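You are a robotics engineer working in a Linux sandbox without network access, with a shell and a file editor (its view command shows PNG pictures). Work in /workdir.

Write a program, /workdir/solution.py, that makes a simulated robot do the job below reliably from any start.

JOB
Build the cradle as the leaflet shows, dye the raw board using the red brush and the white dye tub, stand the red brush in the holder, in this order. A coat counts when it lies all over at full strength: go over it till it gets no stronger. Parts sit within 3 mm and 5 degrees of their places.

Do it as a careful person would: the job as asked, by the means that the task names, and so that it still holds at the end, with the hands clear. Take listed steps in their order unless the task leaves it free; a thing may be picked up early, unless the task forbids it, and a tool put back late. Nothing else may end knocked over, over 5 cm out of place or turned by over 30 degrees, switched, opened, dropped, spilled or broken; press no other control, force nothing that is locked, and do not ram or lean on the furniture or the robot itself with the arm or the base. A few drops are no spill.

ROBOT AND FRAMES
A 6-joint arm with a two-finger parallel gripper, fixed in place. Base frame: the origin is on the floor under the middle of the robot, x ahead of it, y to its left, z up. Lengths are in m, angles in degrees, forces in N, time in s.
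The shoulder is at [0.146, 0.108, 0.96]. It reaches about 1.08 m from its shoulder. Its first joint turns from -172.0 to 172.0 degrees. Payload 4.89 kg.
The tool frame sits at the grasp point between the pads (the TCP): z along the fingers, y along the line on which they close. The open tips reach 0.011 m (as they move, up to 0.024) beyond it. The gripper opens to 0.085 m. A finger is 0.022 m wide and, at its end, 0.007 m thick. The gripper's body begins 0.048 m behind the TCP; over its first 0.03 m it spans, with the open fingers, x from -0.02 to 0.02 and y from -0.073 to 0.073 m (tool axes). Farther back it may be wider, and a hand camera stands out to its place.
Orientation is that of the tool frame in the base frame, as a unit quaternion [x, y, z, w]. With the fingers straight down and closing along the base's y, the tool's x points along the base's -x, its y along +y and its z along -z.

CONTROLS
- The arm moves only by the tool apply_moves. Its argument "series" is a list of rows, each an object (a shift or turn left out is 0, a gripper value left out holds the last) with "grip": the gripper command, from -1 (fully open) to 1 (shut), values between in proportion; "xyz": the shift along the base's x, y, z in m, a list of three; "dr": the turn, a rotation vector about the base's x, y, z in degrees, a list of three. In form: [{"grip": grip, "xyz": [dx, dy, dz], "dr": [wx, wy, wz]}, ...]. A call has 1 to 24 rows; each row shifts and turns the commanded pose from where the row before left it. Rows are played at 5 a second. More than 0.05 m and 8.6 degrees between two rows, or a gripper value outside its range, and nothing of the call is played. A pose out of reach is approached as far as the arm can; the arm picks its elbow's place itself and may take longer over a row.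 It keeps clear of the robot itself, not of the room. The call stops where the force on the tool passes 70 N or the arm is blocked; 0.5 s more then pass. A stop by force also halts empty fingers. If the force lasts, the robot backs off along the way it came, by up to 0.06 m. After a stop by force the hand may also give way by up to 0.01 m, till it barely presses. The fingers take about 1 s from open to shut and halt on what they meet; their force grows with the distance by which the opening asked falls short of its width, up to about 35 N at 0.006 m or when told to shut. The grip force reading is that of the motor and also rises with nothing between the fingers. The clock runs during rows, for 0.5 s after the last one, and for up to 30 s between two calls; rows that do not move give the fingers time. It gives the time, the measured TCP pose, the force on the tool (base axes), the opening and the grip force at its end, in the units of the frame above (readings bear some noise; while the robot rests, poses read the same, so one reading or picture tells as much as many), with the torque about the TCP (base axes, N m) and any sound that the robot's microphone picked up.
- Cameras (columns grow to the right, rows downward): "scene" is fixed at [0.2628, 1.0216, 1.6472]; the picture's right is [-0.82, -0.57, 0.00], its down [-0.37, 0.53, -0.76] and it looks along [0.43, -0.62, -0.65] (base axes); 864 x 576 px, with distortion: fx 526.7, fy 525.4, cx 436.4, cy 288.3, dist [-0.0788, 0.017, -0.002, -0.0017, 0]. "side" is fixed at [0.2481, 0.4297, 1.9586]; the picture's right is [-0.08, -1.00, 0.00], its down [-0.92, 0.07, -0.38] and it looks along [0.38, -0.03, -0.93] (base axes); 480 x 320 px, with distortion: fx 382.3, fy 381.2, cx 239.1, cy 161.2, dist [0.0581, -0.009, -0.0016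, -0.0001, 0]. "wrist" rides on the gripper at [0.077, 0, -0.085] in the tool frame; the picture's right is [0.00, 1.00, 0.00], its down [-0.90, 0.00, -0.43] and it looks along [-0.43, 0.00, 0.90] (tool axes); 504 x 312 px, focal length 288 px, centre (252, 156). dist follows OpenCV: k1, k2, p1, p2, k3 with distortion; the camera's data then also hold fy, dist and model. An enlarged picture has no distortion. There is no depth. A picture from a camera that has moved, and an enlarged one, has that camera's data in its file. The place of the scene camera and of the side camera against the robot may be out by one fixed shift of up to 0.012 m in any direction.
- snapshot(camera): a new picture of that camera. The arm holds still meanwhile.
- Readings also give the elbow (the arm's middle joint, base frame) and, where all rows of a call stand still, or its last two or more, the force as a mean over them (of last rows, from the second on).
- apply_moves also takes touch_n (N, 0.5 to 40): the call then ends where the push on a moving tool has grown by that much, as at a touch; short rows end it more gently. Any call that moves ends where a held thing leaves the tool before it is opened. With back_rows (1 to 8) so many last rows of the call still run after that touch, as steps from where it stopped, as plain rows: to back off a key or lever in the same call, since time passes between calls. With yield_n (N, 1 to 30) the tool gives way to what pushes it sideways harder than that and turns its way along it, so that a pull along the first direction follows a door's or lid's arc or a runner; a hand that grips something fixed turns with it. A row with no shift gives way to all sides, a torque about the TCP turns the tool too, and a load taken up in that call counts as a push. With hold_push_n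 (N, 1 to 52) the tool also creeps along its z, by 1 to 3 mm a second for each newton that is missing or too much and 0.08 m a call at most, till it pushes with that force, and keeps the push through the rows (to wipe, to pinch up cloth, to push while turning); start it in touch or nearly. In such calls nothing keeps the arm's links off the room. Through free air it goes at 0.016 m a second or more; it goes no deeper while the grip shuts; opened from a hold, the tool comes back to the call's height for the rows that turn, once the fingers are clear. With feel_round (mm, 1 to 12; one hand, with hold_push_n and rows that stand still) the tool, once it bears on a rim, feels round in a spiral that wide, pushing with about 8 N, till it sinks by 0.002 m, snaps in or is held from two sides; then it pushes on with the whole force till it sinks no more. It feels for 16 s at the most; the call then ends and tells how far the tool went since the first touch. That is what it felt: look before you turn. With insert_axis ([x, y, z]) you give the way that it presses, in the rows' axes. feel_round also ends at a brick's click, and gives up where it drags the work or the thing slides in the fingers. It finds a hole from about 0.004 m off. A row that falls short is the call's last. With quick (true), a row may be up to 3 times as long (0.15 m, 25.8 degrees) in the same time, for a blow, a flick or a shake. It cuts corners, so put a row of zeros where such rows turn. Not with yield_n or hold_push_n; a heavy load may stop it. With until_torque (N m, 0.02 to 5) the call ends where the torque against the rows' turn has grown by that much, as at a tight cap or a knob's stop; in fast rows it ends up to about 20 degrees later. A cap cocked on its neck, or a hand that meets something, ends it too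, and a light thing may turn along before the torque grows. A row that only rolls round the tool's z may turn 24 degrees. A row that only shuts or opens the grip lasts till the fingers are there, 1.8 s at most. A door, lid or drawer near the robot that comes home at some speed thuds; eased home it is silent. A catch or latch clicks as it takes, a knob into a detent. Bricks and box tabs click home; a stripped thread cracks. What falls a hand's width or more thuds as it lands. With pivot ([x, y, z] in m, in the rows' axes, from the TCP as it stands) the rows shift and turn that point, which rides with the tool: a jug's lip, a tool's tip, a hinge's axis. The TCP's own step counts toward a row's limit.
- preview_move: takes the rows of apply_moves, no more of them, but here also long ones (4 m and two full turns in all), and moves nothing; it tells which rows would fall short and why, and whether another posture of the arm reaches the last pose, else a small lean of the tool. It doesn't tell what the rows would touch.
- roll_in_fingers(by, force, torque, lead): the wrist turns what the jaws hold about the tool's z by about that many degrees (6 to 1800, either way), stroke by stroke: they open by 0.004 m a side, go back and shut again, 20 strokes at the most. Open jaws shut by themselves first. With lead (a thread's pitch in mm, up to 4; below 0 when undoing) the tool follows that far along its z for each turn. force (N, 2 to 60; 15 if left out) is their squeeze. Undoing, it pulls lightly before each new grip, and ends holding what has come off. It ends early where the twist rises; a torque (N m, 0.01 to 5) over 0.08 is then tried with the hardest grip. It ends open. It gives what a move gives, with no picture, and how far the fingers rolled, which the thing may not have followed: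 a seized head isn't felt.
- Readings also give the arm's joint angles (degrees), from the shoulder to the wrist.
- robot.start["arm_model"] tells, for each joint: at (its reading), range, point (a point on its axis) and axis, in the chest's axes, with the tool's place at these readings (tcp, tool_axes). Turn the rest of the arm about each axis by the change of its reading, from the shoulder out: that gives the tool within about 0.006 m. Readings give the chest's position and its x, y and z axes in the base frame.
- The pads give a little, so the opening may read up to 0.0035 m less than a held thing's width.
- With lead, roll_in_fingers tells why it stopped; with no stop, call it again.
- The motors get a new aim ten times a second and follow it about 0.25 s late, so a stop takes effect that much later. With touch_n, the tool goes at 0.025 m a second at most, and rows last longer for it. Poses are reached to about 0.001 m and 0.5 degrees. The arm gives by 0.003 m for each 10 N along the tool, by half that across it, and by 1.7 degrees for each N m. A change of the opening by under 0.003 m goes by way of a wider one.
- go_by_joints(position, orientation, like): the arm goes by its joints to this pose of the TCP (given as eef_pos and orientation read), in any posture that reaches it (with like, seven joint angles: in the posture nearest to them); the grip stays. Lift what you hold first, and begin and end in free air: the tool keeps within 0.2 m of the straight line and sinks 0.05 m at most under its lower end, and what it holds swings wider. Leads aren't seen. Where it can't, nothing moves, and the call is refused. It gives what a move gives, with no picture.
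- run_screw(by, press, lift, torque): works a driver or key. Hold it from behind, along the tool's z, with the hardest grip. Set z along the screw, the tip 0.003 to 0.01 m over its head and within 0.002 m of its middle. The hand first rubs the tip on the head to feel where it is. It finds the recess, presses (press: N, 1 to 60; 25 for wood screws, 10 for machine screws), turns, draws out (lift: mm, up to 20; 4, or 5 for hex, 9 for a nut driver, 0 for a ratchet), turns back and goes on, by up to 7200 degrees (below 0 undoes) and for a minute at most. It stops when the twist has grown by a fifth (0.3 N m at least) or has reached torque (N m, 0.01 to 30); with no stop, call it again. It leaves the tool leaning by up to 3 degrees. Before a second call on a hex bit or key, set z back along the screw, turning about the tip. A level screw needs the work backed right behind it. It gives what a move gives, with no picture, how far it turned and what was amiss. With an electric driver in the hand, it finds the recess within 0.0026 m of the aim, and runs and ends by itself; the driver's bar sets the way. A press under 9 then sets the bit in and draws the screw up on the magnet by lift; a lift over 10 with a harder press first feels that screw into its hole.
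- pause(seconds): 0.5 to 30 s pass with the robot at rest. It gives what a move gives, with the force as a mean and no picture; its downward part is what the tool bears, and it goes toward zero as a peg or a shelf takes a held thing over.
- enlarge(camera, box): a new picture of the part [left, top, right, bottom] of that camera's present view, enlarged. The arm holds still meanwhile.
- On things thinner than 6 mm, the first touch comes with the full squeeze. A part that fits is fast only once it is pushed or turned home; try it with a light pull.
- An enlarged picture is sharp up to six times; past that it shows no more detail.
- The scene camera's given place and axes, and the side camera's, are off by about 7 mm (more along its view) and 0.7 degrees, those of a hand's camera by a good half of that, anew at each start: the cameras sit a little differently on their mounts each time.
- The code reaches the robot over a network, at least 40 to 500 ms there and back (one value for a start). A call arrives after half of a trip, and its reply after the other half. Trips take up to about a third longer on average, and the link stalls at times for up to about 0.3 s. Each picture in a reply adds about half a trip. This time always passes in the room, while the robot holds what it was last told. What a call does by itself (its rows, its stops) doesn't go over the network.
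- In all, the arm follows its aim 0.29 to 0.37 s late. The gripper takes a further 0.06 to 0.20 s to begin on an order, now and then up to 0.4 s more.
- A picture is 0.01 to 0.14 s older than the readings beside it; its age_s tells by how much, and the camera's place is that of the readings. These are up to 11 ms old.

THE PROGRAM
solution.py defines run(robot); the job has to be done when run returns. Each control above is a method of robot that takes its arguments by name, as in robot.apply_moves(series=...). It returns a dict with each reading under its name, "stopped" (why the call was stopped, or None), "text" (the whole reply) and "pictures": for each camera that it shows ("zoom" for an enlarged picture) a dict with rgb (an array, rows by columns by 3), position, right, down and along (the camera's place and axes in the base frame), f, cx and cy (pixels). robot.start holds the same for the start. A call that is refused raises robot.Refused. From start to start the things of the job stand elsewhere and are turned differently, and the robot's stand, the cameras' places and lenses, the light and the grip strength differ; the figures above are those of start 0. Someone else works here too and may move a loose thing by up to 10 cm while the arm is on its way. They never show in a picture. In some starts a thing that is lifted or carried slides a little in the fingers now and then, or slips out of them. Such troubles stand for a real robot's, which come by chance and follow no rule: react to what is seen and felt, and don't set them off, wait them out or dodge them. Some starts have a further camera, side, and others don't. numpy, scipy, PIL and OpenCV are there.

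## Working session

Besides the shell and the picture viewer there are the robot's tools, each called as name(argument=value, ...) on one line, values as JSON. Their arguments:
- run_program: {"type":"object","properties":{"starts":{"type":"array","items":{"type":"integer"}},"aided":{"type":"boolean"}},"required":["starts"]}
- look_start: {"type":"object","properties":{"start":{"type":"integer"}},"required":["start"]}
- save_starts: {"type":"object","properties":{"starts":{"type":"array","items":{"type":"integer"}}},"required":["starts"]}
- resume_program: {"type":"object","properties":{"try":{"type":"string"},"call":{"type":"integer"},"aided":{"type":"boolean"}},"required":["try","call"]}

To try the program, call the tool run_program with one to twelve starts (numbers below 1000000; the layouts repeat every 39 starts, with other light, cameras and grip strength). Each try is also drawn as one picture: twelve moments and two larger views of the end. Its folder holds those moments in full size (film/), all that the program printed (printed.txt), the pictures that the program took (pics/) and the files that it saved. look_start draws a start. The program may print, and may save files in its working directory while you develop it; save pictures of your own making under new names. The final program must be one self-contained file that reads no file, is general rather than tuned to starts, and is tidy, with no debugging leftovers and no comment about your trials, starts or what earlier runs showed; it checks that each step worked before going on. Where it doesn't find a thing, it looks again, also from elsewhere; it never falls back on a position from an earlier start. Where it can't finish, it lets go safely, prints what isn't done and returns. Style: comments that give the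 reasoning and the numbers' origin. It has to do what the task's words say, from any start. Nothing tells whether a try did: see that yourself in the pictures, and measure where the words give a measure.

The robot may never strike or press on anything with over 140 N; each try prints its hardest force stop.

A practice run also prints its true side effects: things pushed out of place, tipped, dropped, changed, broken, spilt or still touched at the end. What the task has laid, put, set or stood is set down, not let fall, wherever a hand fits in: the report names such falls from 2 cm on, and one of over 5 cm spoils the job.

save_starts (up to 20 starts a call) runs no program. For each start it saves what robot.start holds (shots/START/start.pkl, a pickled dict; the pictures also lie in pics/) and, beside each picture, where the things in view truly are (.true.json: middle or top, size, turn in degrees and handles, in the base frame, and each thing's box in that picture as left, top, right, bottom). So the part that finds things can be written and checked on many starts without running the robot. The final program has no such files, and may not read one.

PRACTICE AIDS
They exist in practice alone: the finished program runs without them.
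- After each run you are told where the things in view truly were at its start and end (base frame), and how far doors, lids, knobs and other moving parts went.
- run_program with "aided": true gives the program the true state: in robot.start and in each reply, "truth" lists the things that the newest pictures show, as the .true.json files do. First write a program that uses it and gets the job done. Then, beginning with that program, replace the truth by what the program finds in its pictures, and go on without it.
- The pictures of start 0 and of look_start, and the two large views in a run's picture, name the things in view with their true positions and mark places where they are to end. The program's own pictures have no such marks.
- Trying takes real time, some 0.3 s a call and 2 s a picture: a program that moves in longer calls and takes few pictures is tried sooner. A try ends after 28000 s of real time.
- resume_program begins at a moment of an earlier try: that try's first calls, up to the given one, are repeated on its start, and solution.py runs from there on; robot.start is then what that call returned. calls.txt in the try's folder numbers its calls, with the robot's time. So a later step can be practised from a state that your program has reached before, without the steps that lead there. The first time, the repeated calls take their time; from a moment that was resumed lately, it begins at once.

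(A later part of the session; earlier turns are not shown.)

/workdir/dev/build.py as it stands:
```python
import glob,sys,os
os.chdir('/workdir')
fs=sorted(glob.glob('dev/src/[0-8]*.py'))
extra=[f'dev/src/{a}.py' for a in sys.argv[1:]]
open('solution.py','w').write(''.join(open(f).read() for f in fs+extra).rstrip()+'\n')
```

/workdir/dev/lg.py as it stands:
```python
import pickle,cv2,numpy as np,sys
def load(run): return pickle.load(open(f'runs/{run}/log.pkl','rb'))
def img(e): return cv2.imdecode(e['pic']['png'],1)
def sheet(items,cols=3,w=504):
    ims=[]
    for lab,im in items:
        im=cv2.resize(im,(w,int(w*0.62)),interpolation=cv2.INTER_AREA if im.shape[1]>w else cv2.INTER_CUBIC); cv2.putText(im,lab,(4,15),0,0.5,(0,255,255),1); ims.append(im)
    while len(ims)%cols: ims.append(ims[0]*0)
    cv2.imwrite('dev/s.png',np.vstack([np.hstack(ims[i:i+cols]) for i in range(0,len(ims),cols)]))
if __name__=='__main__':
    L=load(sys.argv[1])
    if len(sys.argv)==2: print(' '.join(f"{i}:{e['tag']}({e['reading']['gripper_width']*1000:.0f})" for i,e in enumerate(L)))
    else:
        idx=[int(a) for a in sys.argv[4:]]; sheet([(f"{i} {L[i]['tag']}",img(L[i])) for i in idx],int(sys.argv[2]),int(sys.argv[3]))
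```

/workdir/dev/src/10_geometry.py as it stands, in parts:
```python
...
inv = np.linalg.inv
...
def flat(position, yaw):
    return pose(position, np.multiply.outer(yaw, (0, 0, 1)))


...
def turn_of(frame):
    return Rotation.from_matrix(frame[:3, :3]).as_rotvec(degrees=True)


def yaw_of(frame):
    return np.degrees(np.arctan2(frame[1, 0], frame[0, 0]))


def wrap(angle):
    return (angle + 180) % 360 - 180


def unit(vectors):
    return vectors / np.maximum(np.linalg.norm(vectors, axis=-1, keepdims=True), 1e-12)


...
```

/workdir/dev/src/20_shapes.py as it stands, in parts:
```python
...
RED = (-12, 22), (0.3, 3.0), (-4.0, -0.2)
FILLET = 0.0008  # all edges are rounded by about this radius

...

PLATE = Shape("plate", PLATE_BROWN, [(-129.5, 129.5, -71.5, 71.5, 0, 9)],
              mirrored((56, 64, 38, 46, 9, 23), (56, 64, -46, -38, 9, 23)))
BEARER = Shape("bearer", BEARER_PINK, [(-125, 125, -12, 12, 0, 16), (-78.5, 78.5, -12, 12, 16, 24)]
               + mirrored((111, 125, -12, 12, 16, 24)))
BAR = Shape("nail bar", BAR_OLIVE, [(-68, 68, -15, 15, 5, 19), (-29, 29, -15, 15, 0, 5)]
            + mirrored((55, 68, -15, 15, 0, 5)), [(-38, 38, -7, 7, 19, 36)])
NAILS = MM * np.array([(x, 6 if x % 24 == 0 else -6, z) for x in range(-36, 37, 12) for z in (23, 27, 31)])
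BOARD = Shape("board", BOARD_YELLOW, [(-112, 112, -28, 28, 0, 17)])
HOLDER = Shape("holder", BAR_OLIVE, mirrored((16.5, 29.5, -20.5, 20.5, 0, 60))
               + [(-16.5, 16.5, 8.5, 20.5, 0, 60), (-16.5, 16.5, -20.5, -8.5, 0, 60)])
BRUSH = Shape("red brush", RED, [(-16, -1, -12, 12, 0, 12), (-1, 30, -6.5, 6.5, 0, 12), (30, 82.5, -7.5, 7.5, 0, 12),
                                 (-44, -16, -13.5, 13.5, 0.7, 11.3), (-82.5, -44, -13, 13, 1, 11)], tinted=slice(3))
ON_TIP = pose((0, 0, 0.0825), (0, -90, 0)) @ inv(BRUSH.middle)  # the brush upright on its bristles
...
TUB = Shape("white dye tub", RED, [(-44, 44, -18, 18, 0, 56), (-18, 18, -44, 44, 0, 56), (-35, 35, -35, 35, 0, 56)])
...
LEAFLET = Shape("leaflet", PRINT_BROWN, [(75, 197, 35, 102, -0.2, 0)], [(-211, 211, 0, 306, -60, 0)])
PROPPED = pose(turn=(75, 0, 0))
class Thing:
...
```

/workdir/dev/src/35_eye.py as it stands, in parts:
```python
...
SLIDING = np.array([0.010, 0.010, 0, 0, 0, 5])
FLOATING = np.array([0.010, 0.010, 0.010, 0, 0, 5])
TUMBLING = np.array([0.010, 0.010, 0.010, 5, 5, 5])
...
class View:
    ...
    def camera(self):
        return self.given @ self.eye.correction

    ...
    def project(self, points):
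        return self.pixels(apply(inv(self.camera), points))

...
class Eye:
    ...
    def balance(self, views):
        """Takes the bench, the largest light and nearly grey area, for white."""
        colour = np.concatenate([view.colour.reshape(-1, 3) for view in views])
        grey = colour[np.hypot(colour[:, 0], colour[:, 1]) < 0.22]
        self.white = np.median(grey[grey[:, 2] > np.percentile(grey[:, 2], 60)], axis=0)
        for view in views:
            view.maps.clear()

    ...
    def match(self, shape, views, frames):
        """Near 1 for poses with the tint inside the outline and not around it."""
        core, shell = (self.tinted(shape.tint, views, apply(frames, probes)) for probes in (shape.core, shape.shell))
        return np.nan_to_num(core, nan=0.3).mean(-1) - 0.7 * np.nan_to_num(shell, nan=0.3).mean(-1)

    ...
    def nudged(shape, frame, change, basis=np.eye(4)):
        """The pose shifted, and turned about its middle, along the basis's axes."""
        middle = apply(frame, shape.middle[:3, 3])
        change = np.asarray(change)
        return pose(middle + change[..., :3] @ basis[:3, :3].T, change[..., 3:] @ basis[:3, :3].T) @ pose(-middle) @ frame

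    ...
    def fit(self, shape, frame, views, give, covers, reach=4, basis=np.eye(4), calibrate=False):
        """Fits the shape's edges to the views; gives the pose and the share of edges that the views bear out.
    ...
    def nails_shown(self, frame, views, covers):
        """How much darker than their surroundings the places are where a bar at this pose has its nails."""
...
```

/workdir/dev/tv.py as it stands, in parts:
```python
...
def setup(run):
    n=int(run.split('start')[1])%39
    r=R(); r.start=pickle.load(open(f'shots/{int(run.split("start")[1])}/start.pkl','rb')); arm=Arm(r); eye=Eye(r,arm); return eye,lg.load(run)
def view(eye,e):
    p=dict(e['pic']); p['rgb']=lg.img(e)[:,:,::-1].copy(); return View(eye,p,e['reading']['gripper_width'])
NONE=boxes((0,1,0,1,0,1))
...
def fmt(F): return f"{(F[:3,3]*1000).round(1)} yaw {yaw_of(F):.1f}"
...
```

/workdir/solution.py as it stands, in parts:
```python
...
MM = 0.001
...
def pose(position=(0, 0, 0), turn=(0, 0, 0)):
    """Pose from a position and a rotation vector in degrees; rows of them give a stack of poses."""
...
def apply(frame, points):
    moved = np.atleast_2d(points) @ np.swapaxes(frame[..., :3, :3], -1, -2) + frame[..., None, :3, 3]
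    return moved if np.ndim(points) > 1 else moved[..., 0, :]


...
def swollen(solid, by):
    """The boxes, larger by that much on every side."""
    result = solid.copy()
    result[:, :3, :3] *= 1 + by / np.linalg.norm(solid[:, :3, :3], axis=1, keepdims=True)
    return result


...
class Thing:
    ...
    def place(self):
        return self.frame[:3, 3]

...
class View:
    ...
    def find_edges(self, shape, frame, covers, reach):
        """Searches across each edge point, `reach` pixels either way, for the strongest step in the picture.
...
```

View /workdir/dev/s.png

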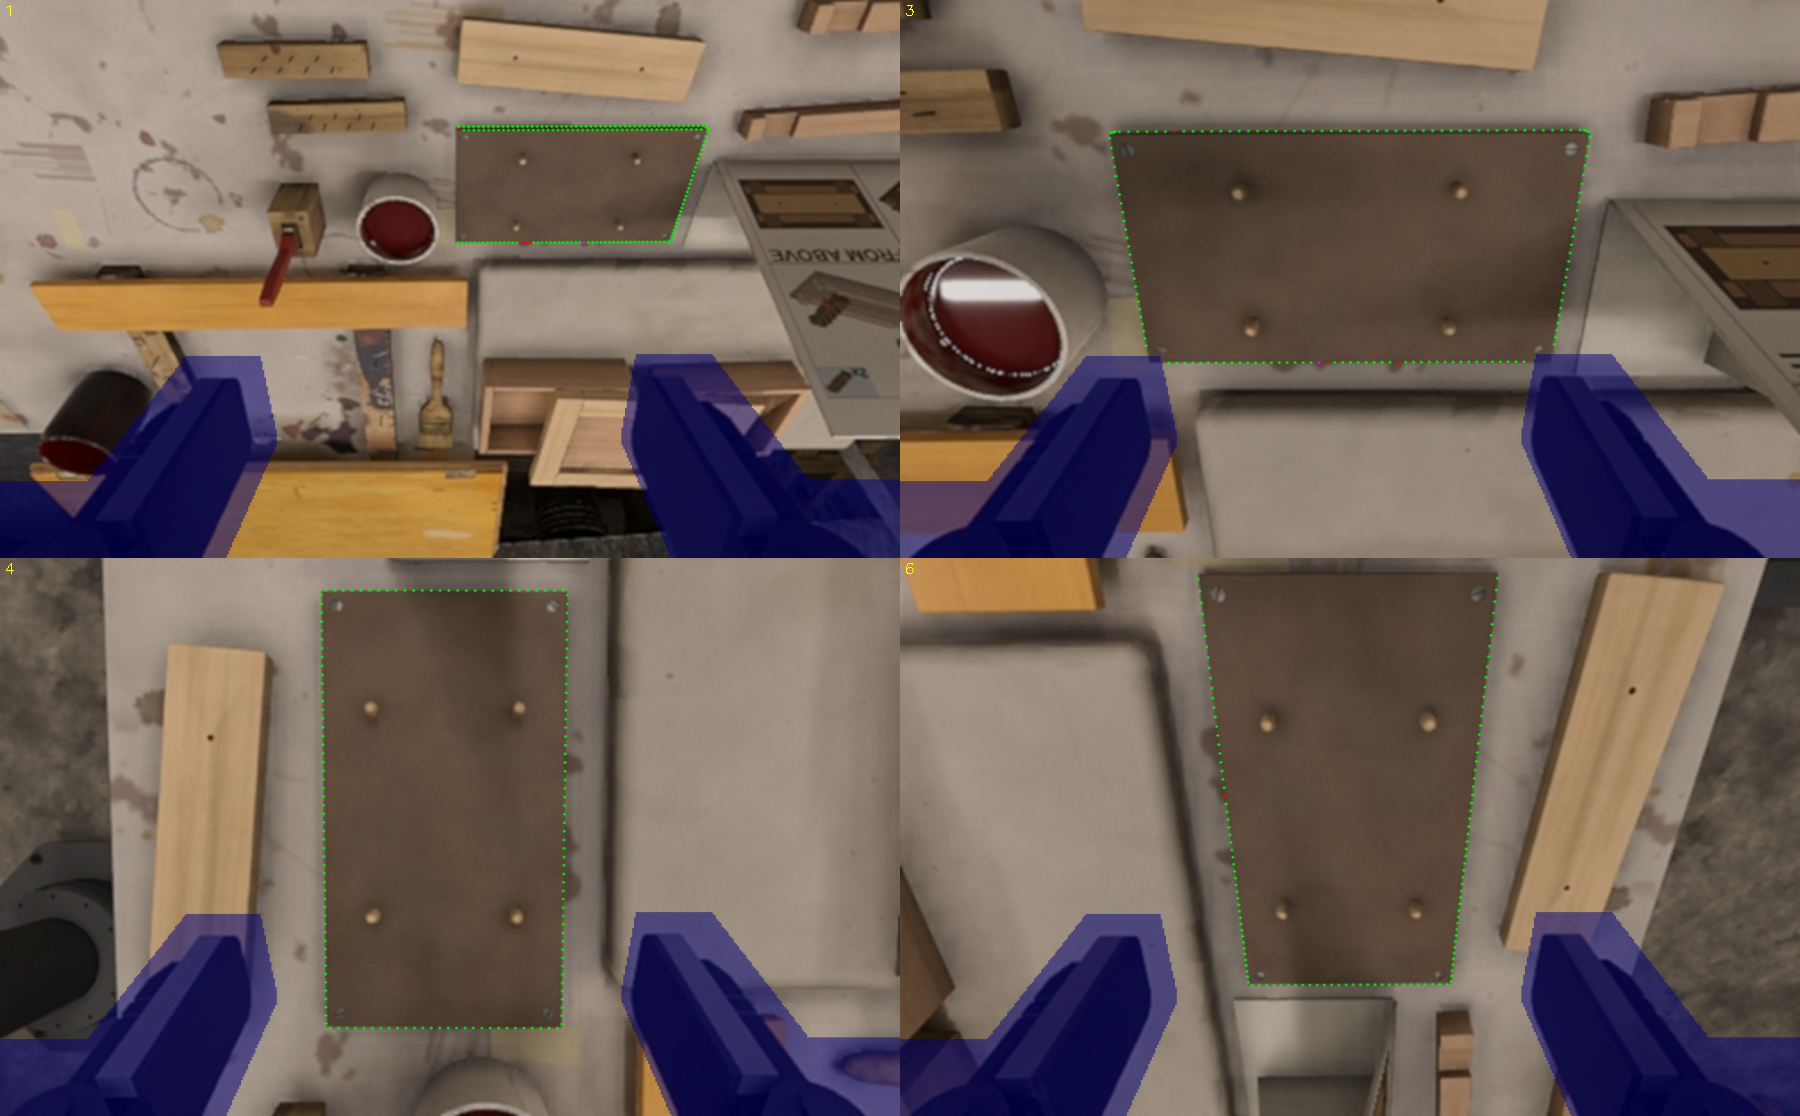

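```bash
cd /workdir; ls runs/014_start4; cat > dev/tv2.py <<'E'
from tv import *
S={s.name:s for s in (PLATE,BEARER,BAR,BOARD,HOLDER,LEAFLET)}; S['tub']=TUB; S['brush']=BRUSH
def calibrated(run):
    eye,L=setup(run); V=[view(eye,e) for e in L[:8]]; eye.balance(V[:3]); F=L[0]['things'][0][1]
    F,q=eye.fit(PLATE,F,V,FLOATING,NONE,reach=10,calibrate=True); F,q=eye.fit(PLATE,F,V,FLOATING,NONE,reach=3,calibrate=True); return eye,L,F
def things(e):
    T=[]
    for a,b in e['things']:
        if a=='leaflet': b=flat(b[:3,3],-90)@PROPPED
        if a=='brush': b=flat(b[:3,3],90)@ON_TIP
        T.append(Thing(S[a],b))
    return T
if __name__=='__main__':
  for run in ('014_start4','014_start6','014_start11','014_start23'):
    eye,L,F=calibrated(run); print(run,fmt(F))
    for i,e in enumerate(L):
        if e['tag'] not in ('before','hover','placed','left','tub','holder'): continue
        v=view(eye,e); T=things(e)
        t=min((t for t in T if t.shape in (BEARER,BAR,BOARD,TUB,HOLDER)),key=lambda t:np.linalg.norm(v.project(t.place)-(252,130)))
        cov=np.concatenate([x.hull for x in T if x is not t]); F0=eye.nudged(t.shape,t.frame,(0.002,-0.002,0,0,0,1))
        G,q=eye.fit(t.shape,F0,[v],SLIDING,cov,reach=6); G2,q2=eye.fit(t.shape,G,[v],TUMBLING*0.3,cov,reach=2)
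        n=f"nails {eye.nails_shown(G,[v],cov):.2f} {eye.nails_shown(G@flat((0,0,0),180),[v],cov):.2f}" if t.shape is BAR else ''
        print(f"  {i:2} {e['tag']:7}{t.shape.name[:7]:8}",((G-t.frame)[:2,3]*1000).round(1),round(wrap(yaw_of(G)-yaw_of(t.frame)),1),f'q{q:.2f} m{eye.match(t.shape,[v],G):.2f}',' 6dof',((G2-G)[:3,3]*1000).round(1),turn_of(inv(G)@G2).round(1),n)
E
python3 dev/tv2.py
```

```text
calls.txt
film
film.png
log.pkl
pics
printed.txt
solution.py
014_start4 [905.7 189.9 799. ] yaw 90.0
   8 holder holder   [ 0.8 -0. ] -0.1 q0.86 m0.52  6dof [-0.9 -0.4  3.6] [-0.4 -0.1  0.1] 
   9 before bearer   [ 0.4 -1.5] -0.3 q0.86 m0.56  6dof [ 0.6  1.6 -1.4] [ 0.9 -0.6 -0.1] 
  10 hover  bearer   [ 0.7 -4.5] -0.2 q0.67 m0.59  6dof [ 0.3  4.3 -2.8] [0.1 0.4 0. ] 
  14 left   bearer   [ 0.6 -3.9] -0.2 q0.74 m0.44  6dof [-0.   4.5 -2.6] [-0.1  0.3 -0. ] 
  15 placed bearer   [ 0.6 -1.1] -0.3 q0.81 m0.51  6dof [ 0.4  1.4 -1.2] [ 0.4 -1.1 -0.2] 
  16 before bearer   [ 0.7 -2.1] 0.2 q0.83 m0.58  6dof [ 0.5  1.5 -1.3] [ 1.  -0.7 -0.1] 
  17 hover  bearer   [ 0.9 -2.3] 0.3 q0.53 m0.63  6dof [ 0.3  4.2 -4.3] [0.1 0.4 0. ] 
  24 before bearer   [0.7 1.1] 0.0 q0.75 m0.68  6dof [-0.1 -3.  -5.8] [-0.4  0.2 -0. ] 
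  25 hover  bearer   [1.3 3.2] -0.1 q0.55 m0.70  6dof [-0.3 -3.7 -4.7] [-0.4 -1.2  0.1] 
  29 left   nail ba  [ 0.4 -1.3] -0.1 q0.81 m0.46  6dof [ 0.5  1.8 -2.3] [0.8 0.1 0.2] nails 0.13 0.01
  30 placed bearer   [-0.2 -1.3] -0.4 q0.91 m0.57  6dof [ 0.2  0.8 -0.7] [ 0.4 -0.7 -0.1] 
  31 before nail ba  [0.7 0. ] 0.3 q0.85 m0.65  6dof [ 0.  -0.3 -2.1] [-0.3  0.3  0. ] nails 0.13 0.00
  32 hover  holder   [ 1.  -0.3] 0.1 q0.82 m0.62  6dof [-1.1  1.4  2.4] [-0.   0.1 -0.3] 
  36 left   nail ba  [ 3.8 -0.1] -0.2 q0.85 m0.64  6dof [ 0.2 -0.  -1.1] [ 0.  -1.2  0. ] nails 0.01 0.00
  37 placed nail ba  [ 2.3 -0.2] -0.1 q0.73 m0.67  6dof [ 0.9 -0.1 -3.2] [-0.2 -0.7 -0.1] nails 0.06 0.00
  38 before nail ba  [1.  0.1] -0.0 q0.79 m0.74  6dof [-0.6 -0.3 -3. ] [ 0.   0.2 -0. ] nails 0.13 0.00
  39 hover  nail ba  [-1.3 -1.3] -0.0 q0.75 m0.82  6dof [ 2.2  1.6 -2.9] [ 0.  -0.2  0. ] nails 0.16 0.00
  43 left   bearer   [-0.3  0.9] -0.2 q0.90 m0.47  6dof [ 1.  -0.4 -1.9] [ 0.4 -0.  -0.1] 
  44 placed nail ba  [0.8 0.4] 0.1 q0.77 m0.74  6dof [ 0.3 -0.5 -2.3] [-0.2  0.1 -0. ] nails 0.27 0.01
  45 before board    [-0.7  1.8] 1.1 q0.55 m0.56  6dof [-1.3  0.   3.3] [0.3 2.  0.3] 
  46 hover  board    [ 1.2 -1.7] -0.0 q0.70 m0.33  6dof [ 0.4  2.2 -3.3] [ 0.4 -0.4 -0.1] 
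  47 before board    [3.3 1.8] -0.0 q0.56 m0.44  6dof [-0.2  0.5  0.7] [ 0.3 -0.1 -0. ] 
  48 hover  board    [ 0.4 -1.2] 0.4 q0.68 m0.34  6dof [ 0.3  2.3 -3.5] [ 0.2 -0.4 -0.1] 
  49 before board    [2.  2.6] -0.3 q0.48 m0.48  6dof [0.3 0.4 0.3] [-0.2  0.   0.7] 
  50 hover  board    [ 1.6 -0.7] -0.4 q0.70 m0.35  6dof [ 0.3  2.1 -3.3] [ 0.3 -0.3 -0.1] 
  51 before board    [2.3 2.5] -0.4 q0.66 m0.46  6dof [ 0.  -0.1 -0.1] [-0.2  0.1  0. ] 
  52 hover  board    [0.4 0.3] 0.6 q0.52 m0.41  6dof [ 0.4  0.5 -0.1] [2.  0.7 0. ] 
  53 before board    [2.7 1.9] 0.4 q0.67 m0.46  6dof [-0.  -0.1  0.1] [-0.1  0.1  0. ] 
  54 hover  board    [ 1.2 -1.1] 0.3 q0.46 m0.38  6dof [0.1 0.6 0.5] [2.1 1.2 0.3] 
  55 before board    [-1.1  2.1] 1.0 q0.60 m0.57  6dof [-0.5 -0.8  1.8] [0.5 1.9 0.3] 
  56 hover  board    [ 0.9 -0.5] -0.0 q0.48 m0.40  6dof [0.  1.6 0.3] [2.1 0.8 0.1] 
014_start6 [755.3 138.5 799. ] yaw 89.9
   8 holder holder   [ 0.5 -1.5] 0.2 q0.93 m0.48  6dof [-0.4 -0.1  2.2] [-0.2  0.2  0. ] 
   9 before bearer   [-0.4 -0.7] -0.1 q0.74 m0.64  6dof [-0.2 -2.8 -5.8] [ 0.1 -0.   0. ] 
  10 hover  bearer   [-0.9  1.9] 0.1 q0.56 m0.69  6dof [-0.1 -5.3 -4.4] [-0.2 -0.8 -0. ] 
  14 left   bearer   [ 0.8 -5.8] -0.1 q0.68 m0.56  6dof [ 0.   5.1 -3.3] [ 0.1 -0.2  0. ] 
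  15 placed bearer   [ 0.8 -2.6] -0.1 q0.86 m0.64  6dof [ 0.   1.6 -1.8] [ 0.1  1.1 -0. ] 
  16 before bearer   [ 0.5 -0.4] -0.1 q0.74 m0.64  6dof [-0.1 -2.9 -5.8] [-0.2  0.1  0.1] 
  17 hover  bearer   [-0.1  2.1] 0.0 q0.62 m0.66  6dof [ 0.2 -3.8 -3.5] [ 0.1 -0.7  0. ] 
  21 left   bearer   [ 0.6 -4.8] 0.1 q0.71 m0.60  6dof [ 0.1  4.4 -2.8] [ 0.  -0.2  0. ] 
  22 placed bearer   [ 1.  -2.5] 0.0 q0.90 m0.63  6dof [ 0.   1.5 -2.4] [-0.1  0.6 -0. ] 
  23 before nail ba  [-0.9 -1.2] -0.3 q0.79 m0.74  6dof [ 0.7 -0.  -2.9] [-0.2  0.1  0. ] nails 0.15 0.00
  24 hover  nail ba  [ 1.3 -1.5] -0.3 q0.75 m0.69  6dof [-2.3  0.4 -3. ] [ 0.1 -0.6  0. ] nails 0.09 0.00
  28 left   nail ba  [-1.4 -2.1] -0.1 q0.79 m0.67  6dof [ 2.5 -0.  -3. ] [ 0.2 -0.4  0. ] nails 0.14 0.01
  29 before nail ba  [-0.  -2.2] -0.2 q0.90 m0.69  6dof [ 0.6  0.  -2.6] [ 0.4  0.1 -0. ] nails 0.14 0.00
  30 hover  nail ba  [-1.7 -2. ] -0.2 q0.74 m0.54  6dof [ 2.9 -0.2 -1.8] [ 0.1 -0.4  0.1] nails 0.13 0.15
  34 left   nail ba  [-2.8 -2.2] 0.3 q0.79 m0.53  6dof [ 1.3  0.1 -1.4] [ 0.4 -0.8 -0.2] nails 0.17 0.17
  35 placed nail ba  [ 0.2 -2. ] 0.1 q0.68 m0.69  6dof [-0.7  0.  -2.7] [ 0.  -0.1 -0.1] nails 0.11 0.00
  36 before nail ba  [ 0.4 -2.1] 0.1 q0.89 m0.81  6dof [ 0.1  0.7 -2.8] [ 0.3  0.4 -0. ] nails 0.12 0.01
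  37 hover  nail ba  [ 0.2 -2.8] 0.2 q0.79 m0.79  6dof [ 0.3  1.9 -2.9] [ 0.1 -0.1 -0.1] nails 0.12 0.01
  41 left   nail ba  [ 1.1 -1.9] 0.2 q0.62 m0.86  6dof [0.4 0.  0.5] [-0.1 -1.9  0.2] nails 0.19 0.01
  42 placed nail ba  [ 1.6 -1.8] 0.1 q0.67 m0.80  6dof [-0.8 -0.  -2.9] [0.  0.  0.1] nails 0.16 0.01
  43 before board    [ 0.6 -2.6] -0.0 q0.74 m0.71  6dof [ 0.3  2.1 -4.8] [ 0.1  0.2 -0. ] 
  44 hover  board    [ 1.1 -6.9] 0.1 q0.60 m0.65  6dof [-0.1  7.2 -3.4] [ 0.3 -0.2  0. ] 
  48 left   board    [ 1.3 -5.9] -0.0 q0.59 m0.57  6dof [-0.7  5.8 -3.2] [ 0.2 -0.4 -0.1] 
  49 placed board    [ 0.5 -2.5] -0.3 q0.69 m0.64  6dof [ 0.1  2.3 -5.2] [0.3 0.2 0. ] 
  50 tub    white d  [ 0.6 -1.3] 1.1 q0.96 m0.95  6dof [ 0.1 -0.1 -0.9] [0. 0. 0.] 
014_start11 [855.3 288.7 799.4] yaw 89.9
   8 holder holder   [ 0.6 -1.3] 0.1 q0.84 m0.58  6dof [-0.8  0.1  3.3] [-0.   0.3 -0. ] 
   9 before bearer   [ 0.5 -1.9] 0.2 q0.84 m0.59  6dof [ 0.5  1.8 -1.3] [ 1.  -0.8 -0.1] 
  10 hover  bearer   [ 1.  -4.1] 0.2 q0.65 m0.62  6dof [ 0.3  4.4 -3.4] [0.  0.5 0. ] 
  14 left   bearer   [ 0.7 -3.7] 0.1 q0.76 m0.46  6dof [ 0.   5.  -2.6] [ 0.1 -0.1 -0. ] 
  15 placed bearer   [ 0.4 -2. ] -0.0 q0.86 m0.63  6dof [-0.1  1.  -1.5] [-0.3 -0.7 -0. ] 
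  16 before bearer   [-0. -2.] 0.1 q0.88 m0.51  6dof [ 0.5  2.6 -2.6] [ 0.2 -0.4 -0.1] 
  17 hover  bearer   [ 0.9 -4.3] 0.2 q0.60 m0.62  6dof [-0.4  5.  -3.8] [-0.   0.6 -0. ] 
  21 left   bearer   [0.  2.1] -0.2 q0.77 m0.47  6dof [ 0.  -2.  -2.4] [0.  0.7 0. ] 
  22 placed bearer   [0.4 0.4] -0.3 q0.88 m0.58  6dof [-0.1 -1.7 -3.4] [ 0.3 -0.2  0. ] 
  23 before nail ba  [-0.2 -1.2] 0.2 q0.85 m0.69  6dof [ 0.1  0.1 -1.8] [ 0.2 -0.1  0. ] nails 0.15 0.00
  24 hover  nail ba  [-0.6 -1.1] 0.2 q0.74 m0.68  6dof [ 1.6  0.8 -3.9] [ 0. -0. -0.] nails 0.09 0.01
  28 left   nail ba  [-0.4 -1. ] 0.1 q0.81 m0.67  6dof [ 0.6 -0.  -1.3] [0.1 0.  0.1] nails 0.13 0.00
  29 placed nail ba  [-0.3 -1.1] 0.1 q0.77 m0.62  6dof [ 0.3 -0.1 -1.6] [-0.1  0.2  0. ] nails 0.15 0.00
  30 before nail ba  [-0.4 -0.9] 0.5 q0.73 m0.82  6dof [ 0.4 -0.3 -2.6] [ 0.  -0.1 -0.1] nails 0.17 0.00
  31 hover  nail ba  [ 1.4 -2.7] 0.5 q0.75 m0.87  6dof [-1.9  1.8 -3. ] [ 0.2 -0.6  0. ] nails 0.15 0.01
  35 left   nail ba  [-1.3 -1.6] 0.0 q0.74 m0.85  6dof [ 1.6  0.1 -1.8] [ 0.2 -0.3 -0. ] nails 0.23 0.01
  36 placed nail ba  [ 0.9 -1.3] 0.0 q0.70 m0.86  6dof [-0.2  0.2 -2.1] [0.  0.5 0. ] nails 0.20 0.01
  37 before board    [ 0.7 -0. ] -0.5 q0.74 m0.75  6dof [-0.  -2.1 -4.7] [-0.  0.  0.] 
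  38 hover  board    [1.3 3.1] -0.7 q0.58 m0.59  6dof [-0.6 -5.4 -2.6] [-0.3 -0.2  0.2] 
  42 left   board    [ 1.3 -4.8] 0.1 q0.56 m0.59  6dof [-0.5  5.1 -2.9] [ 0.2 -0.4 -0.3] 
  43 placed board    [ 0.6 -1.7] -0.1 q0.80 m0.64  6dof [-0.1  1.8 -4.1] [-0.  -0.1 -0.2] 
  44 tub    white d  [ 0.5 -1.5] 1.0 q0.98 m0.91  6dof [0.3 0.  0. ] [0.4 0.1 0. ] 
014_start23 [904.5 288.8 798.7] yaw 89.9
   8 holder holder   [-0.6 -1.4] 0.3 q0.88 m0.59  6dof [-0.9 -0.3  3.2] [-0.4  0.1 -0.3] 
   9 before bearer   [-1.6 -2.6] -0.2 q0.86 m0.59  6dof [ 0.3  1.6 -0.7] [ 0.4 -1.2 -0.2] 
  10 hover  bearer   [-0.6 -2.3] 0.1 q0.44 m0.61  6dof [-0.3  3.5 -3.8] [-0.1  0.6 -0.1] 
  14 left   bearer   [-0.5 -2. ] -0.2 q0.59 m0.47  6dof [ 0.1  1.8 -2.3] [0.2 0.2 0.1] 
  15 placed bearer   [-1.1 -2.6] -0.2 q0.83 m0.49  6dof [ 0.6  1.8 -1.2] [ 0.5 -1.  -0.3] 
  16 before bearer   [-1.  -3.1] -0.4 q0.86 m0.52  6dof [ 1.1  2.8 -2.3] [-0.4  0.7 -0.2] 
  17 hover  bearer   [-0.8 -6.2] -0.4 q0.54 m0.64  6dof [ 0.8  6.1 -3.7] [-0.2 -0.4  0. ] 
  21 left   bearer   [-0.3 -4.8] -0.0 q0.69 m0.53  6dof [ 0.1  4.6 -2.5] [-0.5 -0.1 -0. ] 
  22 placed bearer   [-0.7 -2.3] -0.1 q0.87 m0.56  6dof [ 0.3  1.6 -1. ] [-0.4  1.2 -0.2] 
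  23 before nail ba  [-1.6 -0.2] 0.3 q0.77 m0.69  6dof [ 0.7  0.1 -2.9] [0.  0.2 0. ] nails 0.13 0.00
  24 hover  nail ba  [-1.8 -0. ] 0.3 q0.76 m0.69  6dof [ 1.5 -0.1 -3.5] [-0.4 -0.2  0.1] nails 0.07 0.00
  28 left   nail ba  [-1.2 -0.9] -0.2 q0.75 m0.68  6dof [ 0.5 -0.  -1.1] [0.1 0.1 0.2] nails 0.07 0.00
  29 placed nail ba  [-1.2 -1.5] 0.0 q0.69 m0.67  6dof [ 0.7 -0.1 -2.4] [-0.1  0.  -0. ] nails 0.13 0.00
  30 before nail ba  [-0.5 -1.3] -0.1 q0.91 m0.82  6dof [-0.3  0.8 -3.1] [-0. -0. -0.] nails 0.11 0.01
  31 hover  nail ba  [ 0.4 -2.2] 0.0 q0.67 m0.82  6dof [-1.   2.9 -3.2] [-0.3 -0.4 -0.1] nails 0.13 0.01
  35 left   nail ba  [-2.5 -1.5] -0.1 q0.77 m0.82  6dof [ 1.7  0.  -1.7] [ 0.  -0.1 -0. ] nails 0.16 0.01
  36 placed nail ba  [-1.2 -1.6] -0.3 q0.93 m0.84  6dof [-0.   0.1 -0. ] [ 0.2 -0.   0. ] nails 0.24 0.01
  37 before board    [-0.8  1.1] -0.4 q0.75 m0.72  6dof [ 0.6 -2.  -4.6] [-0.  -0.1 -0. ] 
  38 hover  board    [-0.9  3.7] -0.4 q0.60 m0.59  6dof [ 0.9 -5.6 -2.6] [-0.1 -0.2  0.1] 
  42 left   board    [ 1.2 -6.1] -0.1 q0.60 m0.57  6dof [-1.   6.3 -3. ] [ 0.1 -0.3 -0.1] 
  43 placed board    [ 0.1 -2.2] -0.1 q0.76 m0.56  6dof [ 0.1  2.1 -4.1] [ 0.5  0.1 -0.2] 
  44 tub    white d  [-0.5 -1.2] 1.0 q0.97 m0.91  6dof [-0.1  0.2 -0.3] [-0.2  0.2 -0. ] 
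```

```bash
cd /workdir; cat > dev/dims.py <<'E'
from tv2 import *
import scipy.sparse as sp, scipy.sparse.linalg as spl
import solution
def collect(items):
    rows=[];cols=[];vals=[];rhs=[];W=[];idx={};n=0;cnt={}
    def add(key,v,sel=None):
        j=idx.setdefault(key,len(idx)); r=np.arange(n,n+len(s)); 
        if sel is not None: r=r[sel]; v=v[sel]
        rows.append(r); cols.append(np.full(len(r),j)); vals.append(v); cnt[key]=cnt.get(key,0)+len(r)
    for run,eye,v,t,key,cov,F,F0 in items:
        p,nn,f,s=v.find_edges(t.shape,F,swollen(cov,0.0015),2)
        if len(p)<20: continue
        E=t.shape.edges; k=np.linalg.norm(E[None,:,0]-p[:,None],axis=2).argmin(1); e=E[k]
        g=lambda P:(v.project(P)*nn).sum(1); P=apply(F,p); g0=g(P); miss=g0-f
        # refer everything back to the reference pose F0
        base=miss+g(apply(F0,p))-g0
        for a in (1,2):
            d=g(apply(F,p+MM*e[:,a]))-g0; ax=abs(e[:,a]).argmax(1); co=e[np.arange(len(e)),0,ax]*1000; sg=np.sign(e[np.arange(len(e)),a,ax]); 
            co2=np.where(ax==2,co,abs(co)); sg2=np.where(ax==2,sg,sg*np.sign(co))
            if t.shape is TUB: co2=np.where(a==1,56,np.linalg.norm(e[:,0,:2],axis=1)*1000); ax=np.full(len(e),2 if a==1 else 0); sg2=np.where(co2<42,-1,1)
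            for kk in set(zip(ax,co2.round(1))):
                if kk==(2,0): continue
                add(('dim',t.shape.name,'xyz'[kk[0]],float(kk[1])),d*sg2,(ax==kk[0])&(co2.round(1)==kk[1]))
        add(('fil',t.shape.name),g(apply(F,p+(p-e[:,0])/solution.FILLET*MM))-g0)
        add(('px',),np.ones(len(p)))
        for a in range(3): add(('off',run,a),g(P+MM*np.eye(3)[a])-g0)
        for a in range(2): add(('pos',run,key,a),g(P+MM*np.eye(3)[a])-g0)
        add(('yaw',run,key),g(apply(F@flat((0,0,0),0.1),p))-g0)
        c0=eye.correction
        for a in range(6):
            d=np.eye(6)[a]; eye.correction=c0@pose(d[:3]*MM,d[3:]*0.1); add(('cam',run,a),g(P)-g0)
        eye.correction=c0; f0=v.focal; v.focal=f0*1.001; add(('f',run),g(P)-g0); v.focal=f0
        rhs.append(base); W.append(s/(1+(miss/1.0)**2)); n+=len(s)
    A=sp.csr_matrix((np.concatenate(vals),(np.concatenate(rows),np.concatenate(cols))),shape=(n,len(idx))); b=np.concatenate(rhs); w0=np.concatenate(W)
    prior=np.array([{'dim':2,'fil':1,'px':0.3,'off':2,'pos':0.6,'yaw':4,'cam':5,'f':FP}[k[0]] for k in idx]); w=w0
    for it in range(6):
        H=(A.T@sp.diags(w/4)@A).toarray()+np.diag(1/prior**2); x=-np.linalg.solve(H,A.T@(w/4*b)); r=b+A@x; w=w0/(1+(r/0.5)**2)
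    sd=np.sqrt(np.diag(np.linalg.inv(H))); print('rms',np.sqrt((w*r*r).sum()/w.sum()),n)
    for k in sorted(k for k in idx if k[0] in('dim','fil','px','f')): print(k,cnt[k],f'{x[idx[k]]:+.2f} ±{sd[idx[k]]:.2f}')
    for run in sorted({k[1] for k in idx if k[0]=='off'}): print(run,'off',[round(x[idx['off',run,a]],2) for a in range(3)],'cam',[round(x[idx['cam',run,a]],2) for a in range(6)])
FP=float(sys.argv[1]) if len(sys.argv)>1 else 0.01
if __name__=='__main__':
  items=[]
  for run in ('014_start4','014_start6','014_start11','014_start23'):
    eye,L,FPL=calibrated(run)
    for i,e in enumerate(L[:46 if run!='014_start4' else 44]):
        if e['cam']!='wrist' or e['held'] or e['tag']=='lost': continue
        v=view(eye,e); T=things(e)
        for t in T:
            if t.shape in (LEAFLET,BRUSH): continue
            if abs(t.place[2]-0.8)>1e-4: t.frame[2,3]={BEARER:0.809,BAR:0.820,BOARD:0.856}[t.shape]
            if t.shape is not PLATE and abs(t.place[2]-0.8)>1e-4: continue
            cov=np.concatenate([x.hull for x in T if x is not t])
            G,q=eye.fit(t.shape,t.frame,[v],np.array([2,2,2,0,0,1000])*MM,cov,reach=3)
            if q>0.6: items.append((run,eye,v,t,(t.shape.name,tuple(t.place.round(3))),cov,G,t.frame))
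  collect(items)
E
python3 dev/dims.py; python3 dev/dims.py 10 | grep -v "^('fil"
```

```text
rms 0.24985308343274804 34809
('dim', 'bearer', 'x', 78.5) 779 +0.25 ±0.15
('dim', 'bearer', 'x', 111.0) 698 +0.03 ±0.17
('dim', 'bearer', 'x', 125.0) 1162 -0.43 ±0.15
('dim', 'bearer', 'y', 12.0) 6073 -0.28 ±0.06
('dim', 'bearer', 'z', 16.0) 641 -1.38 ±0.30
('dim', 'bearer', 'z', 24.0) 4556 -1.72 ±0.16
('dim', 'board', 'x', 112.0) 2031 -0.54 ±0.12
('dim', 'board', 'y', 28.0) 5296 -0.25 ±0.09
('dim', 'board', 'z', 17.0) 4533 -1.67 ±0.17
('dim', 'holder', 'x', 16.5) 197 -0.15 ±0.19
('dim', 'holder', 'x', 29.5) 2309 +0.23 ±0.11
('dim', 'holder', 'y', 8.5) 368 +0.08 ±0.16
('dim', 'holder', 'y', 20.5) 2741 +0.33 ±0.10
('dim', 'holder', 'z', 60.0) 2234 +1.01 ±0.18
('dim', 'nail bar', 'x', 29.0) 117 -0.46 ±0.44
('dim', 'nail bar', 'x', 55.0) 127 +0.18 ±0.41
('dim', 'nail bar', 'x', 68.0) 1872 -0.17 ±0.11
('dim', 'nail bar', 'y', 15.0) 4463 -0.14 ±0.06
('dim', 'nail bar', 'z', 5.0) 320 -0.37 ±0.35
('dim', 'nail bar', 'z', 19.0) 3525 -1.12 ±0.18
('dim', 'plate', 'x', 129.5) 2689 +0.52 ±0.09
('dim', 'plate', 'y', 71.5) 5959 +0.52 ±0.07
('dim', 'plate', 'z', 9.0) 6945 -0.90 ±0.18
('dim', 'white dye tub', 'x', 40.0) 676 +0.27 ±0.16
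('dim', 'white dye tub', 'x', 44.0) 653 +0.23 ±0.16
('dim', 'white dye tub', 'z', 56.0) 1329 -0.60 ±0.23
('f', '014_start11') 9046 +0.00 ±0.01
('f', '014_start23') 8589 -0.00 ±0.01
('f', '014_start4') 8551 -0.00 ±0.01
('f', '014_start6') 8623 -0.00 ±0.01
('fil', 'bearer') 7781 -1.31 ±0.29
('fil', 'board') 6927 -0.71 ±0.34
('fil', 'holder') 4341 -0.28 ±0.35
('fil', 'nail bar') 5916 -0.18 ±0.31
('fil', 'plate') 8515 +0.37 ±0.31
('fil', 'white dye tub') 1329 -0.39 ±0.60
('px',) 34809 -0.01 ±0.03
014_start11 off [np.float64(0.38), np.float64(-1.17), np.float64(-0.01)] cam [np.float64(0.24), np.float64(-0.04), np.float64(-0.85), np.float64(-0.14), np.float64(-0.3), np.float64(-0.33)]
014_start23 off [np.float64(-0.6), np.float64(-0.87), np.float64(-0.39)] cam [np.float64(0.1), np.float64(-0.17), np.float64(-0.98), np.float64(-0.5), np.float64(-0.02), np.float64(-0.06)]
014_start4 off [np.float64(0.74), np.float64(-0.1), np.float64(-0.15)] cam [np.float64(0.06), np.float64(0.48), np.float64(-1.05), np.float64(0.46), np.float64(-0.14), np.float64(0.02)]
014_start6 off [np.float64(0.18), np.float64(-1.5), np.float64(-0.33)] cam [np.float64(0.43), np.float64(-0.18), np.float64(-1.26), np.float64(-0.42), np.float64(-0.36), np.float64(-0.32)]
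rms 0.24959414237515845 34809
('dim', 'bearer', 'x', 78.5) 779 +0.25 ±0.15
('dim', 'bearer', 'x', 111.0) 698 +0.03 ±0.17
('dim', 'bearer', 'x', 125.0) 1162 -0.43 ±0.15
('dim', 'bearer', 'y', 12.0) 6073 -0.28 ±0.06
('dim', 'bearer', 'z', 16.0) 641 -1.39 ±0.30
('dim', 'bearer', 'z', 24.0) 4556 -1.72 ±0.17
('dim', 'board', 'x', 112.0) 2031 -0.55 ±0.12
('dim', 'board', 'y', 28.0) 5296 -0.26 ±0.09
('dim', 'board', 'z', 17.0) 4533 -1.68 ±0.17
('dim', 'holder', 'x', 16.5) 197 -0.15 ±0.19
('dim', 'holder', 'x', 29.5) 2309 +0.22 ±0.11
('dim', 'holder', 'y', 8.5) 368 +0.07 ±0.16
('dim', 'holder', 'y', 20.5) 2741 +0.32 ±0.10
('dim', 'holder', 'z', 60.0) 2234 +1.02 ±0.18
('dim', 'nail bar', 'x', 29.0) 117 -0.46 ±0.44
('dim', 'nail bar', 'x', 55.0) 127 +0.18 ±0.41
('dim', 'nail bar', 'x', 68.0) 1872 -0.17 ±0.11
('dim', 'nail bar', 'y', 15.0) 4463 -0.14 ±0.06
('dim', 'nail bar', 'z', 5.0) 320 -0.37 ±0.35
('dim', 'nail bar', 'z', 19.0) 3525 -1.12 ±0.18
('dim', 'plate', 'x', 129.5) 2689 +0.52 ±0.09
('dim', 'plate', 'y', 71.5) 5959 +0.51 ±0.07
('dim', 'plate', 'z', 9.0) 6945 -0.90 ±0.18
('dim', 'white dye tub', 'x', 40.0) 676 +0.28 ±0.16
('dim', 'white dye tub', 'x', 44.0) 653 +0.23 ±0.16
('dim', 'white dye tub', 'z', 56.0) 1329 -0.60 ±0.23
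('f', '014_start11') 9046 +0.40 ±0.79
('f', '014_start23') 8589 -0.31 ±0.84
('f', '014_start4') 8551 -0.67 ±0.91
('f', '014_start6') 8623 -0.42 ±0.99
('px',) 34809 -0.01 ±0.03
014_start11 off [np.float64(0.39), np.float64(-1.18), np.float64(0.01)] cam [np.float64(0.24), np.float64(-0.04), np.float64(-0.97), np.float64(-0.16), np.float64(-0.3), np.float64(-0.34)]
014_start23 off [np.float64(-0.6), np.float64(-0.86), np.float64(-0.39)] cam [np.float64(0.1), np.float64(-0.17), np.float64(-0.9), np.float64(-0.5), np.float64(-0.02), np.float64(-0.06)]
014_start4 off [np.float64(0.74), np.float64(-0.09), np.float64(-0.15)] cam [np.float64(0.06), np.float64(0.49), np.float64(-0.87), np.float64(0.48), np.float64(-0.13), np.float64(0.02)]
014_start6 off [np.float64(0.18), np.float64(-1.5), np.float64(-0.36)] cam [np.float64(0.43), np.float64(-0.19), np.float64(-1.11), np.float64(-0.43), np.float64(-0.35), np.float64(-0.31)]
```

```bash
cd /workdir; sed -i 's/(-129.5, 129.5, -71.5, 71.5, 0, 9)/(-130, 130, -72, 72, 0, 8)/; s/(56, 64, 38, 46, 9, 23), (56, 64, -46, -38, 9, 23)/(56, 64, 38, 46, 8, 23), (56, 64, -46, -38, 8, 23)/; s/(-68, 68, -15, 15, 5, 19)/(-68, 68, -15, 15, 5, 18)/; s/(-38, 38, -7, 7, 19, 36)/(-38, 38, -7, 7, 18, 36)/; s/(-112, 112, -28, 28, 0, 17)/(-112, 112, -28, 28, 0, 16)/; s/mirrored((16.5, 29.5, -20.5, 20.5, 0, 60))/mirrored((16.5, 30, -21, 21, 0, 61))/; s/(-16.5, 16.5, 8.5, 20.5, 0, 60), (-16.5, 16.5, -20.5, -8.5, 0, 60)/(-16.5, 16.5, 8.5, 21, 0, 61), (-16.5, 16.5, -21, -8.5, 0, 61)/; s/FILLET = 0.0008/FILLET = 0.001/' dev/src/20_shapes.py; python3 dev/build.py
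python3 - <<'E'
s=open('/workdir/dev/dims.py').read()
s=s.replace("idx={};n=0;cnt={}","idx={};n=0;cnt={};info=[]")
s=s.replace("        rhs.append(base);","""        ey=apply(inv(F),v.camera[:3,3]); sight=unit(ey-p); fa=np.stack([(e[:,a]*sight).sum(1) for a in (1,2)],1); up=e[:,1:,2]; vert=abs(up).max(1)<.5
        side=np.where(abs(up[:,0])<.5,fa[:,0],fa[:,1]); mmpx=(apply(inv(v.camera),P)[:,2]/v.focal*1000)
        info+=[(t.shape.name,'vert' if vv else 'top' if u.sum()>0 else 'bot',int(np.floor(sd/0.25)),m) for vv,u,sd,m in zip(vert,up,side,mmpx)]
        rhs.append(base);""")
s=s.replace("prior=np.array([{'dim':2,'fil':1,'px':0.3,","prior=np.array([{'dim':DP,'fil':FLP,'px':0.001,")
s=s.replace("FP=float(sys.argv[1]) if len(sys.argv)>1 else 0.01","FP=0.01; DP,FLP=map(float,sys.argv[1:3]) if len(sys.argv)>2 else (2,0.001)")
s=s.replace("    for k in sorted(k for k in idx if k[0] in('dim','fil','px','f')): print(k,cnt[k],f'{x[idx[k]]:+.2f} ±{sd[idx[k]]:.2f}')","""    print(' | '.join(f"{k[1][:5]} {''.join(map(str,k[2:]))} {x[idx[k]]:+.2f}" for k in sorted(k for k in idx if k[0] in('dim','fil')) if abs(x[idx[k]])>0.02))
    G={}
    for (a,c,bn,m),rr,ww in zip(info,r,w0):
        if ww>0.2 and c!='vert': G.setdefault((a,c),{}).setdefault(bn,[]).append(-rr*m)
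    for k in sorted(G): print(k,' '.join(f'{bn*.25:+.2f}:{np.median(v):+.2f}({len(v)})' for bn,v in sorted(G[k].items()) if len(v)>30))""")
s=s.replace("[round(x[idx['off',run,a]],2) for a in range(3)]","x[[idx['off',run,a] for a in range(3)]].round(2)").replace("[round(x[idx['cam',run,a]],2) for a in range(6)]","x[[idx['cam',run,a] for a in range(6)]].round(2)")
open('/workdir/dev/dims.py','w').write(s)
E
python3 dev/dims.py 0.001 0.001; python3 dev/dims.py 2 0.001
```

```text
rms 0.28794439707542796 34231

('bearer', 'bot') +0.00:-0.02(452) +0.25:-0.06(893) +0.50:-0.37(264)
('bearer', 'top') -1.00:-0.67(122) -0.75:-0.11(625) -0.50:-0.21(1177) -0.25:-0.31(1338) +0.00:+0.23(124) +0.25:+0.44(991) +0.50:+0.72(530) +0.75:-1.08(142)
('board', 'bot') +0.00:-0.45(352) +0.25:-0.28(1248) +0.50:-0.28(333) +0.75:-0.22(39)
('board', 'top') -1.00:+0.09(117) -0.75:+0.01(787) -0.50:-0.10(1013) -0.25:-0.27(793) +0.00:+0.26(191) +0.25:+0.22(1207) +0.50:+0.25(380) +0.75:-0.24(46)
('holder', 'bot') +0.00:-0.19(310) +0.25:-0.10(257) +0.50:-0.19(220)
('holder', 'top') -1.00:+0.68(65) -0.75:+0.48(258) -0.50:+0.02(455) -0.25:-0.07(529) +0.00:+0.24(160) +0.25:-0.11(294) +0.50:-0.01(286) +0.75:+0.14(83)
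('nail bar', 'bot') +0.00:-0.44(430) +0.25:-0.43(643) +0.50:-0.16(503) +0.75:+0.24(80)
('nail bar', 'top') -1.00:+0.39(81) -0.75:+0.04(419) -0.50:+0.07(633) -0.25:-0.10(1457) +0.00:+0.23(62) +0.25:+0.14(423) +0.50:+0.19(366) +0.75:+0.01(61)
('plate', 'bot') +0.00:-0.00(235) +0.25:-0.08(775) +0.50:-0.09(378)
('plate', 'top') -1.00:+0.19(57) -0.75:+0.09(1305) -0.50:+0.08(2330) -0.25:+0.07(2009) +0.00:+1.80(37) +0.25:+0.04(773) +0.50:-0.20(296)
('white dye tub', 'top') -0.75:-0.05(164) -0.50:+0.14(287) -0.25:-0.05(278) +0.00:+0.04(58) +0.25:+0.09(282) +0.50:+0.22(164)
014_start11 off [ 0.31 -1.26 -0.3 ] cam [ 0.01 -0.08 -0.23 -0.34  0.05 -0.18]
014_start23 off [-0.61 -0.89 -0.75] cam [-0.07 -0.07 -0.21 -0.39  0.26 -0.31]
014_start4 off [ 0.69 -0.11 -0.23] cam [-0.13  0.39 -0.36  0.21  0.14 -0.03]
014_start6 off [ 0.23 -1.44 -0.65] cam [ 0.08 -0.31 -0.45 -0.5   0.2  -0.35]
rms 0.2550031540659758 34231
beare x78.5 +0.55 | beare x111.0 -0.37 | beare x125.0 -0.05 | beare z16.0 -0.91 | beare z24.0 -1.22 | board x112.0 -0.29 | board y28.0 -0.05 | board z16.0 -0.37 | holde x16.5 -0.24 | holde x30.0 -0.13 | holde y8.5 -0.05 | holde y21.0 -0.04 | holde z61.0 +0.22 | nail  x29.0 -0.32 | nail  x55.0 +0.07 | nail  x68.0 -0.09 | nail  y15.0 -0.10 | nail  z5.0 -0.39 | nail  z18.0 +0.06 | plate z8.0 +0.05 | white x40.0 +0.15 | white x44.0 +0.33 | white z56.0 -0.40
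('bearer', 'bot') +0.00:+0.08(452) +0.25:+0.17(893) +0.50:-0.05(264)
('bearer', 'top') -1.00:+0.13(122) -0.75:+0.23(625) -0.50:+0.03(1177) -0.25:-0.21(1338) +0.00:+0.03(124) +0.25:+0.12(991) +0.50:+0.23(530) +0.75:-0.07(142)
('board', 'bot') +0.00:-0.35(352) +0.25:-0.14(1248) +0.50:-0.04(333) +0.75:+0.11(39)
('board', 'top') -1.00:+0.34(117) -0.75:+0.21(787) -0.50:+0.10(1013) -0.25:-0.14(793) +0.00:+0.24(191) +0.25:+0.19(1207) +0.50:+0.25(380) +0.75:-0.15(46)
('holder', 'bot') +0.00:-0.16(310) +0.25:-0.01(257) +0.50:-0.07(220)
('holder', 'top') -1.00:+0.36(65) -0.75:+0.26(258) -0.50:-0.02(455) -0.25:-0.09(529) +0.00:+0.35(160) +0.25:+0.01(294) +0.50:+0.17(286) +0.75:-0.21(83)
('nail bar', 'bot') +0.00:-0.31(430) +0.25:-0.33(643) +0.50:-0.07(503) +0.75:+0.29(80)
('nail bar', 'top') -1.00:+0.26(81) -0.75:-0.01(419) -0.50:+0.08(633) -0.25:-0.03(1457) +0.00:+0.36(62) +0.25:+0.27(423) +0.50:+0.27(366) +0.75:-0.17(61)
('plate', 'bot') +0.00:-0.00(235) +0.25:-0.03(775) +0.50:-0.03(378)
('plate', 'top') -1.00:-0.05(57) -0.75:-0.05(1305) -0.50:+0.01(2330) -0.25:+0.02(2009) +0.00:+1.83(37) +0.25:+0.11(773) +0.50:-0.18(296)
('white dye tub', 'top') -0.75:+0.09(164) -0.50:+0.08(287) -0.25:-0.11(278) +0.00:-0.05(58) +0.25:+0.07(282) +0.50:+0.05(164)
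014_start11 off [ 0.38 -1.16 -0.11] cam [ 0.05 -0.16 -0.29 -0.48  0.   -0.27]
014_start23 off [-0.6  -0.86 -0.47] cam [-0.   -0.12 -0.32 -0.5   0.11 -0.34]
014_start4 off [ 0.73 -0.09 -0.2 ] cam [-0.06  0.43 -0.21  0.34  0.01 -0.  ]
014_start6 off [ 0.19 -1.5  -0.43] cam [ 0.25 -0.23 -0.57 -0.4  -0.1  -0.39]
```

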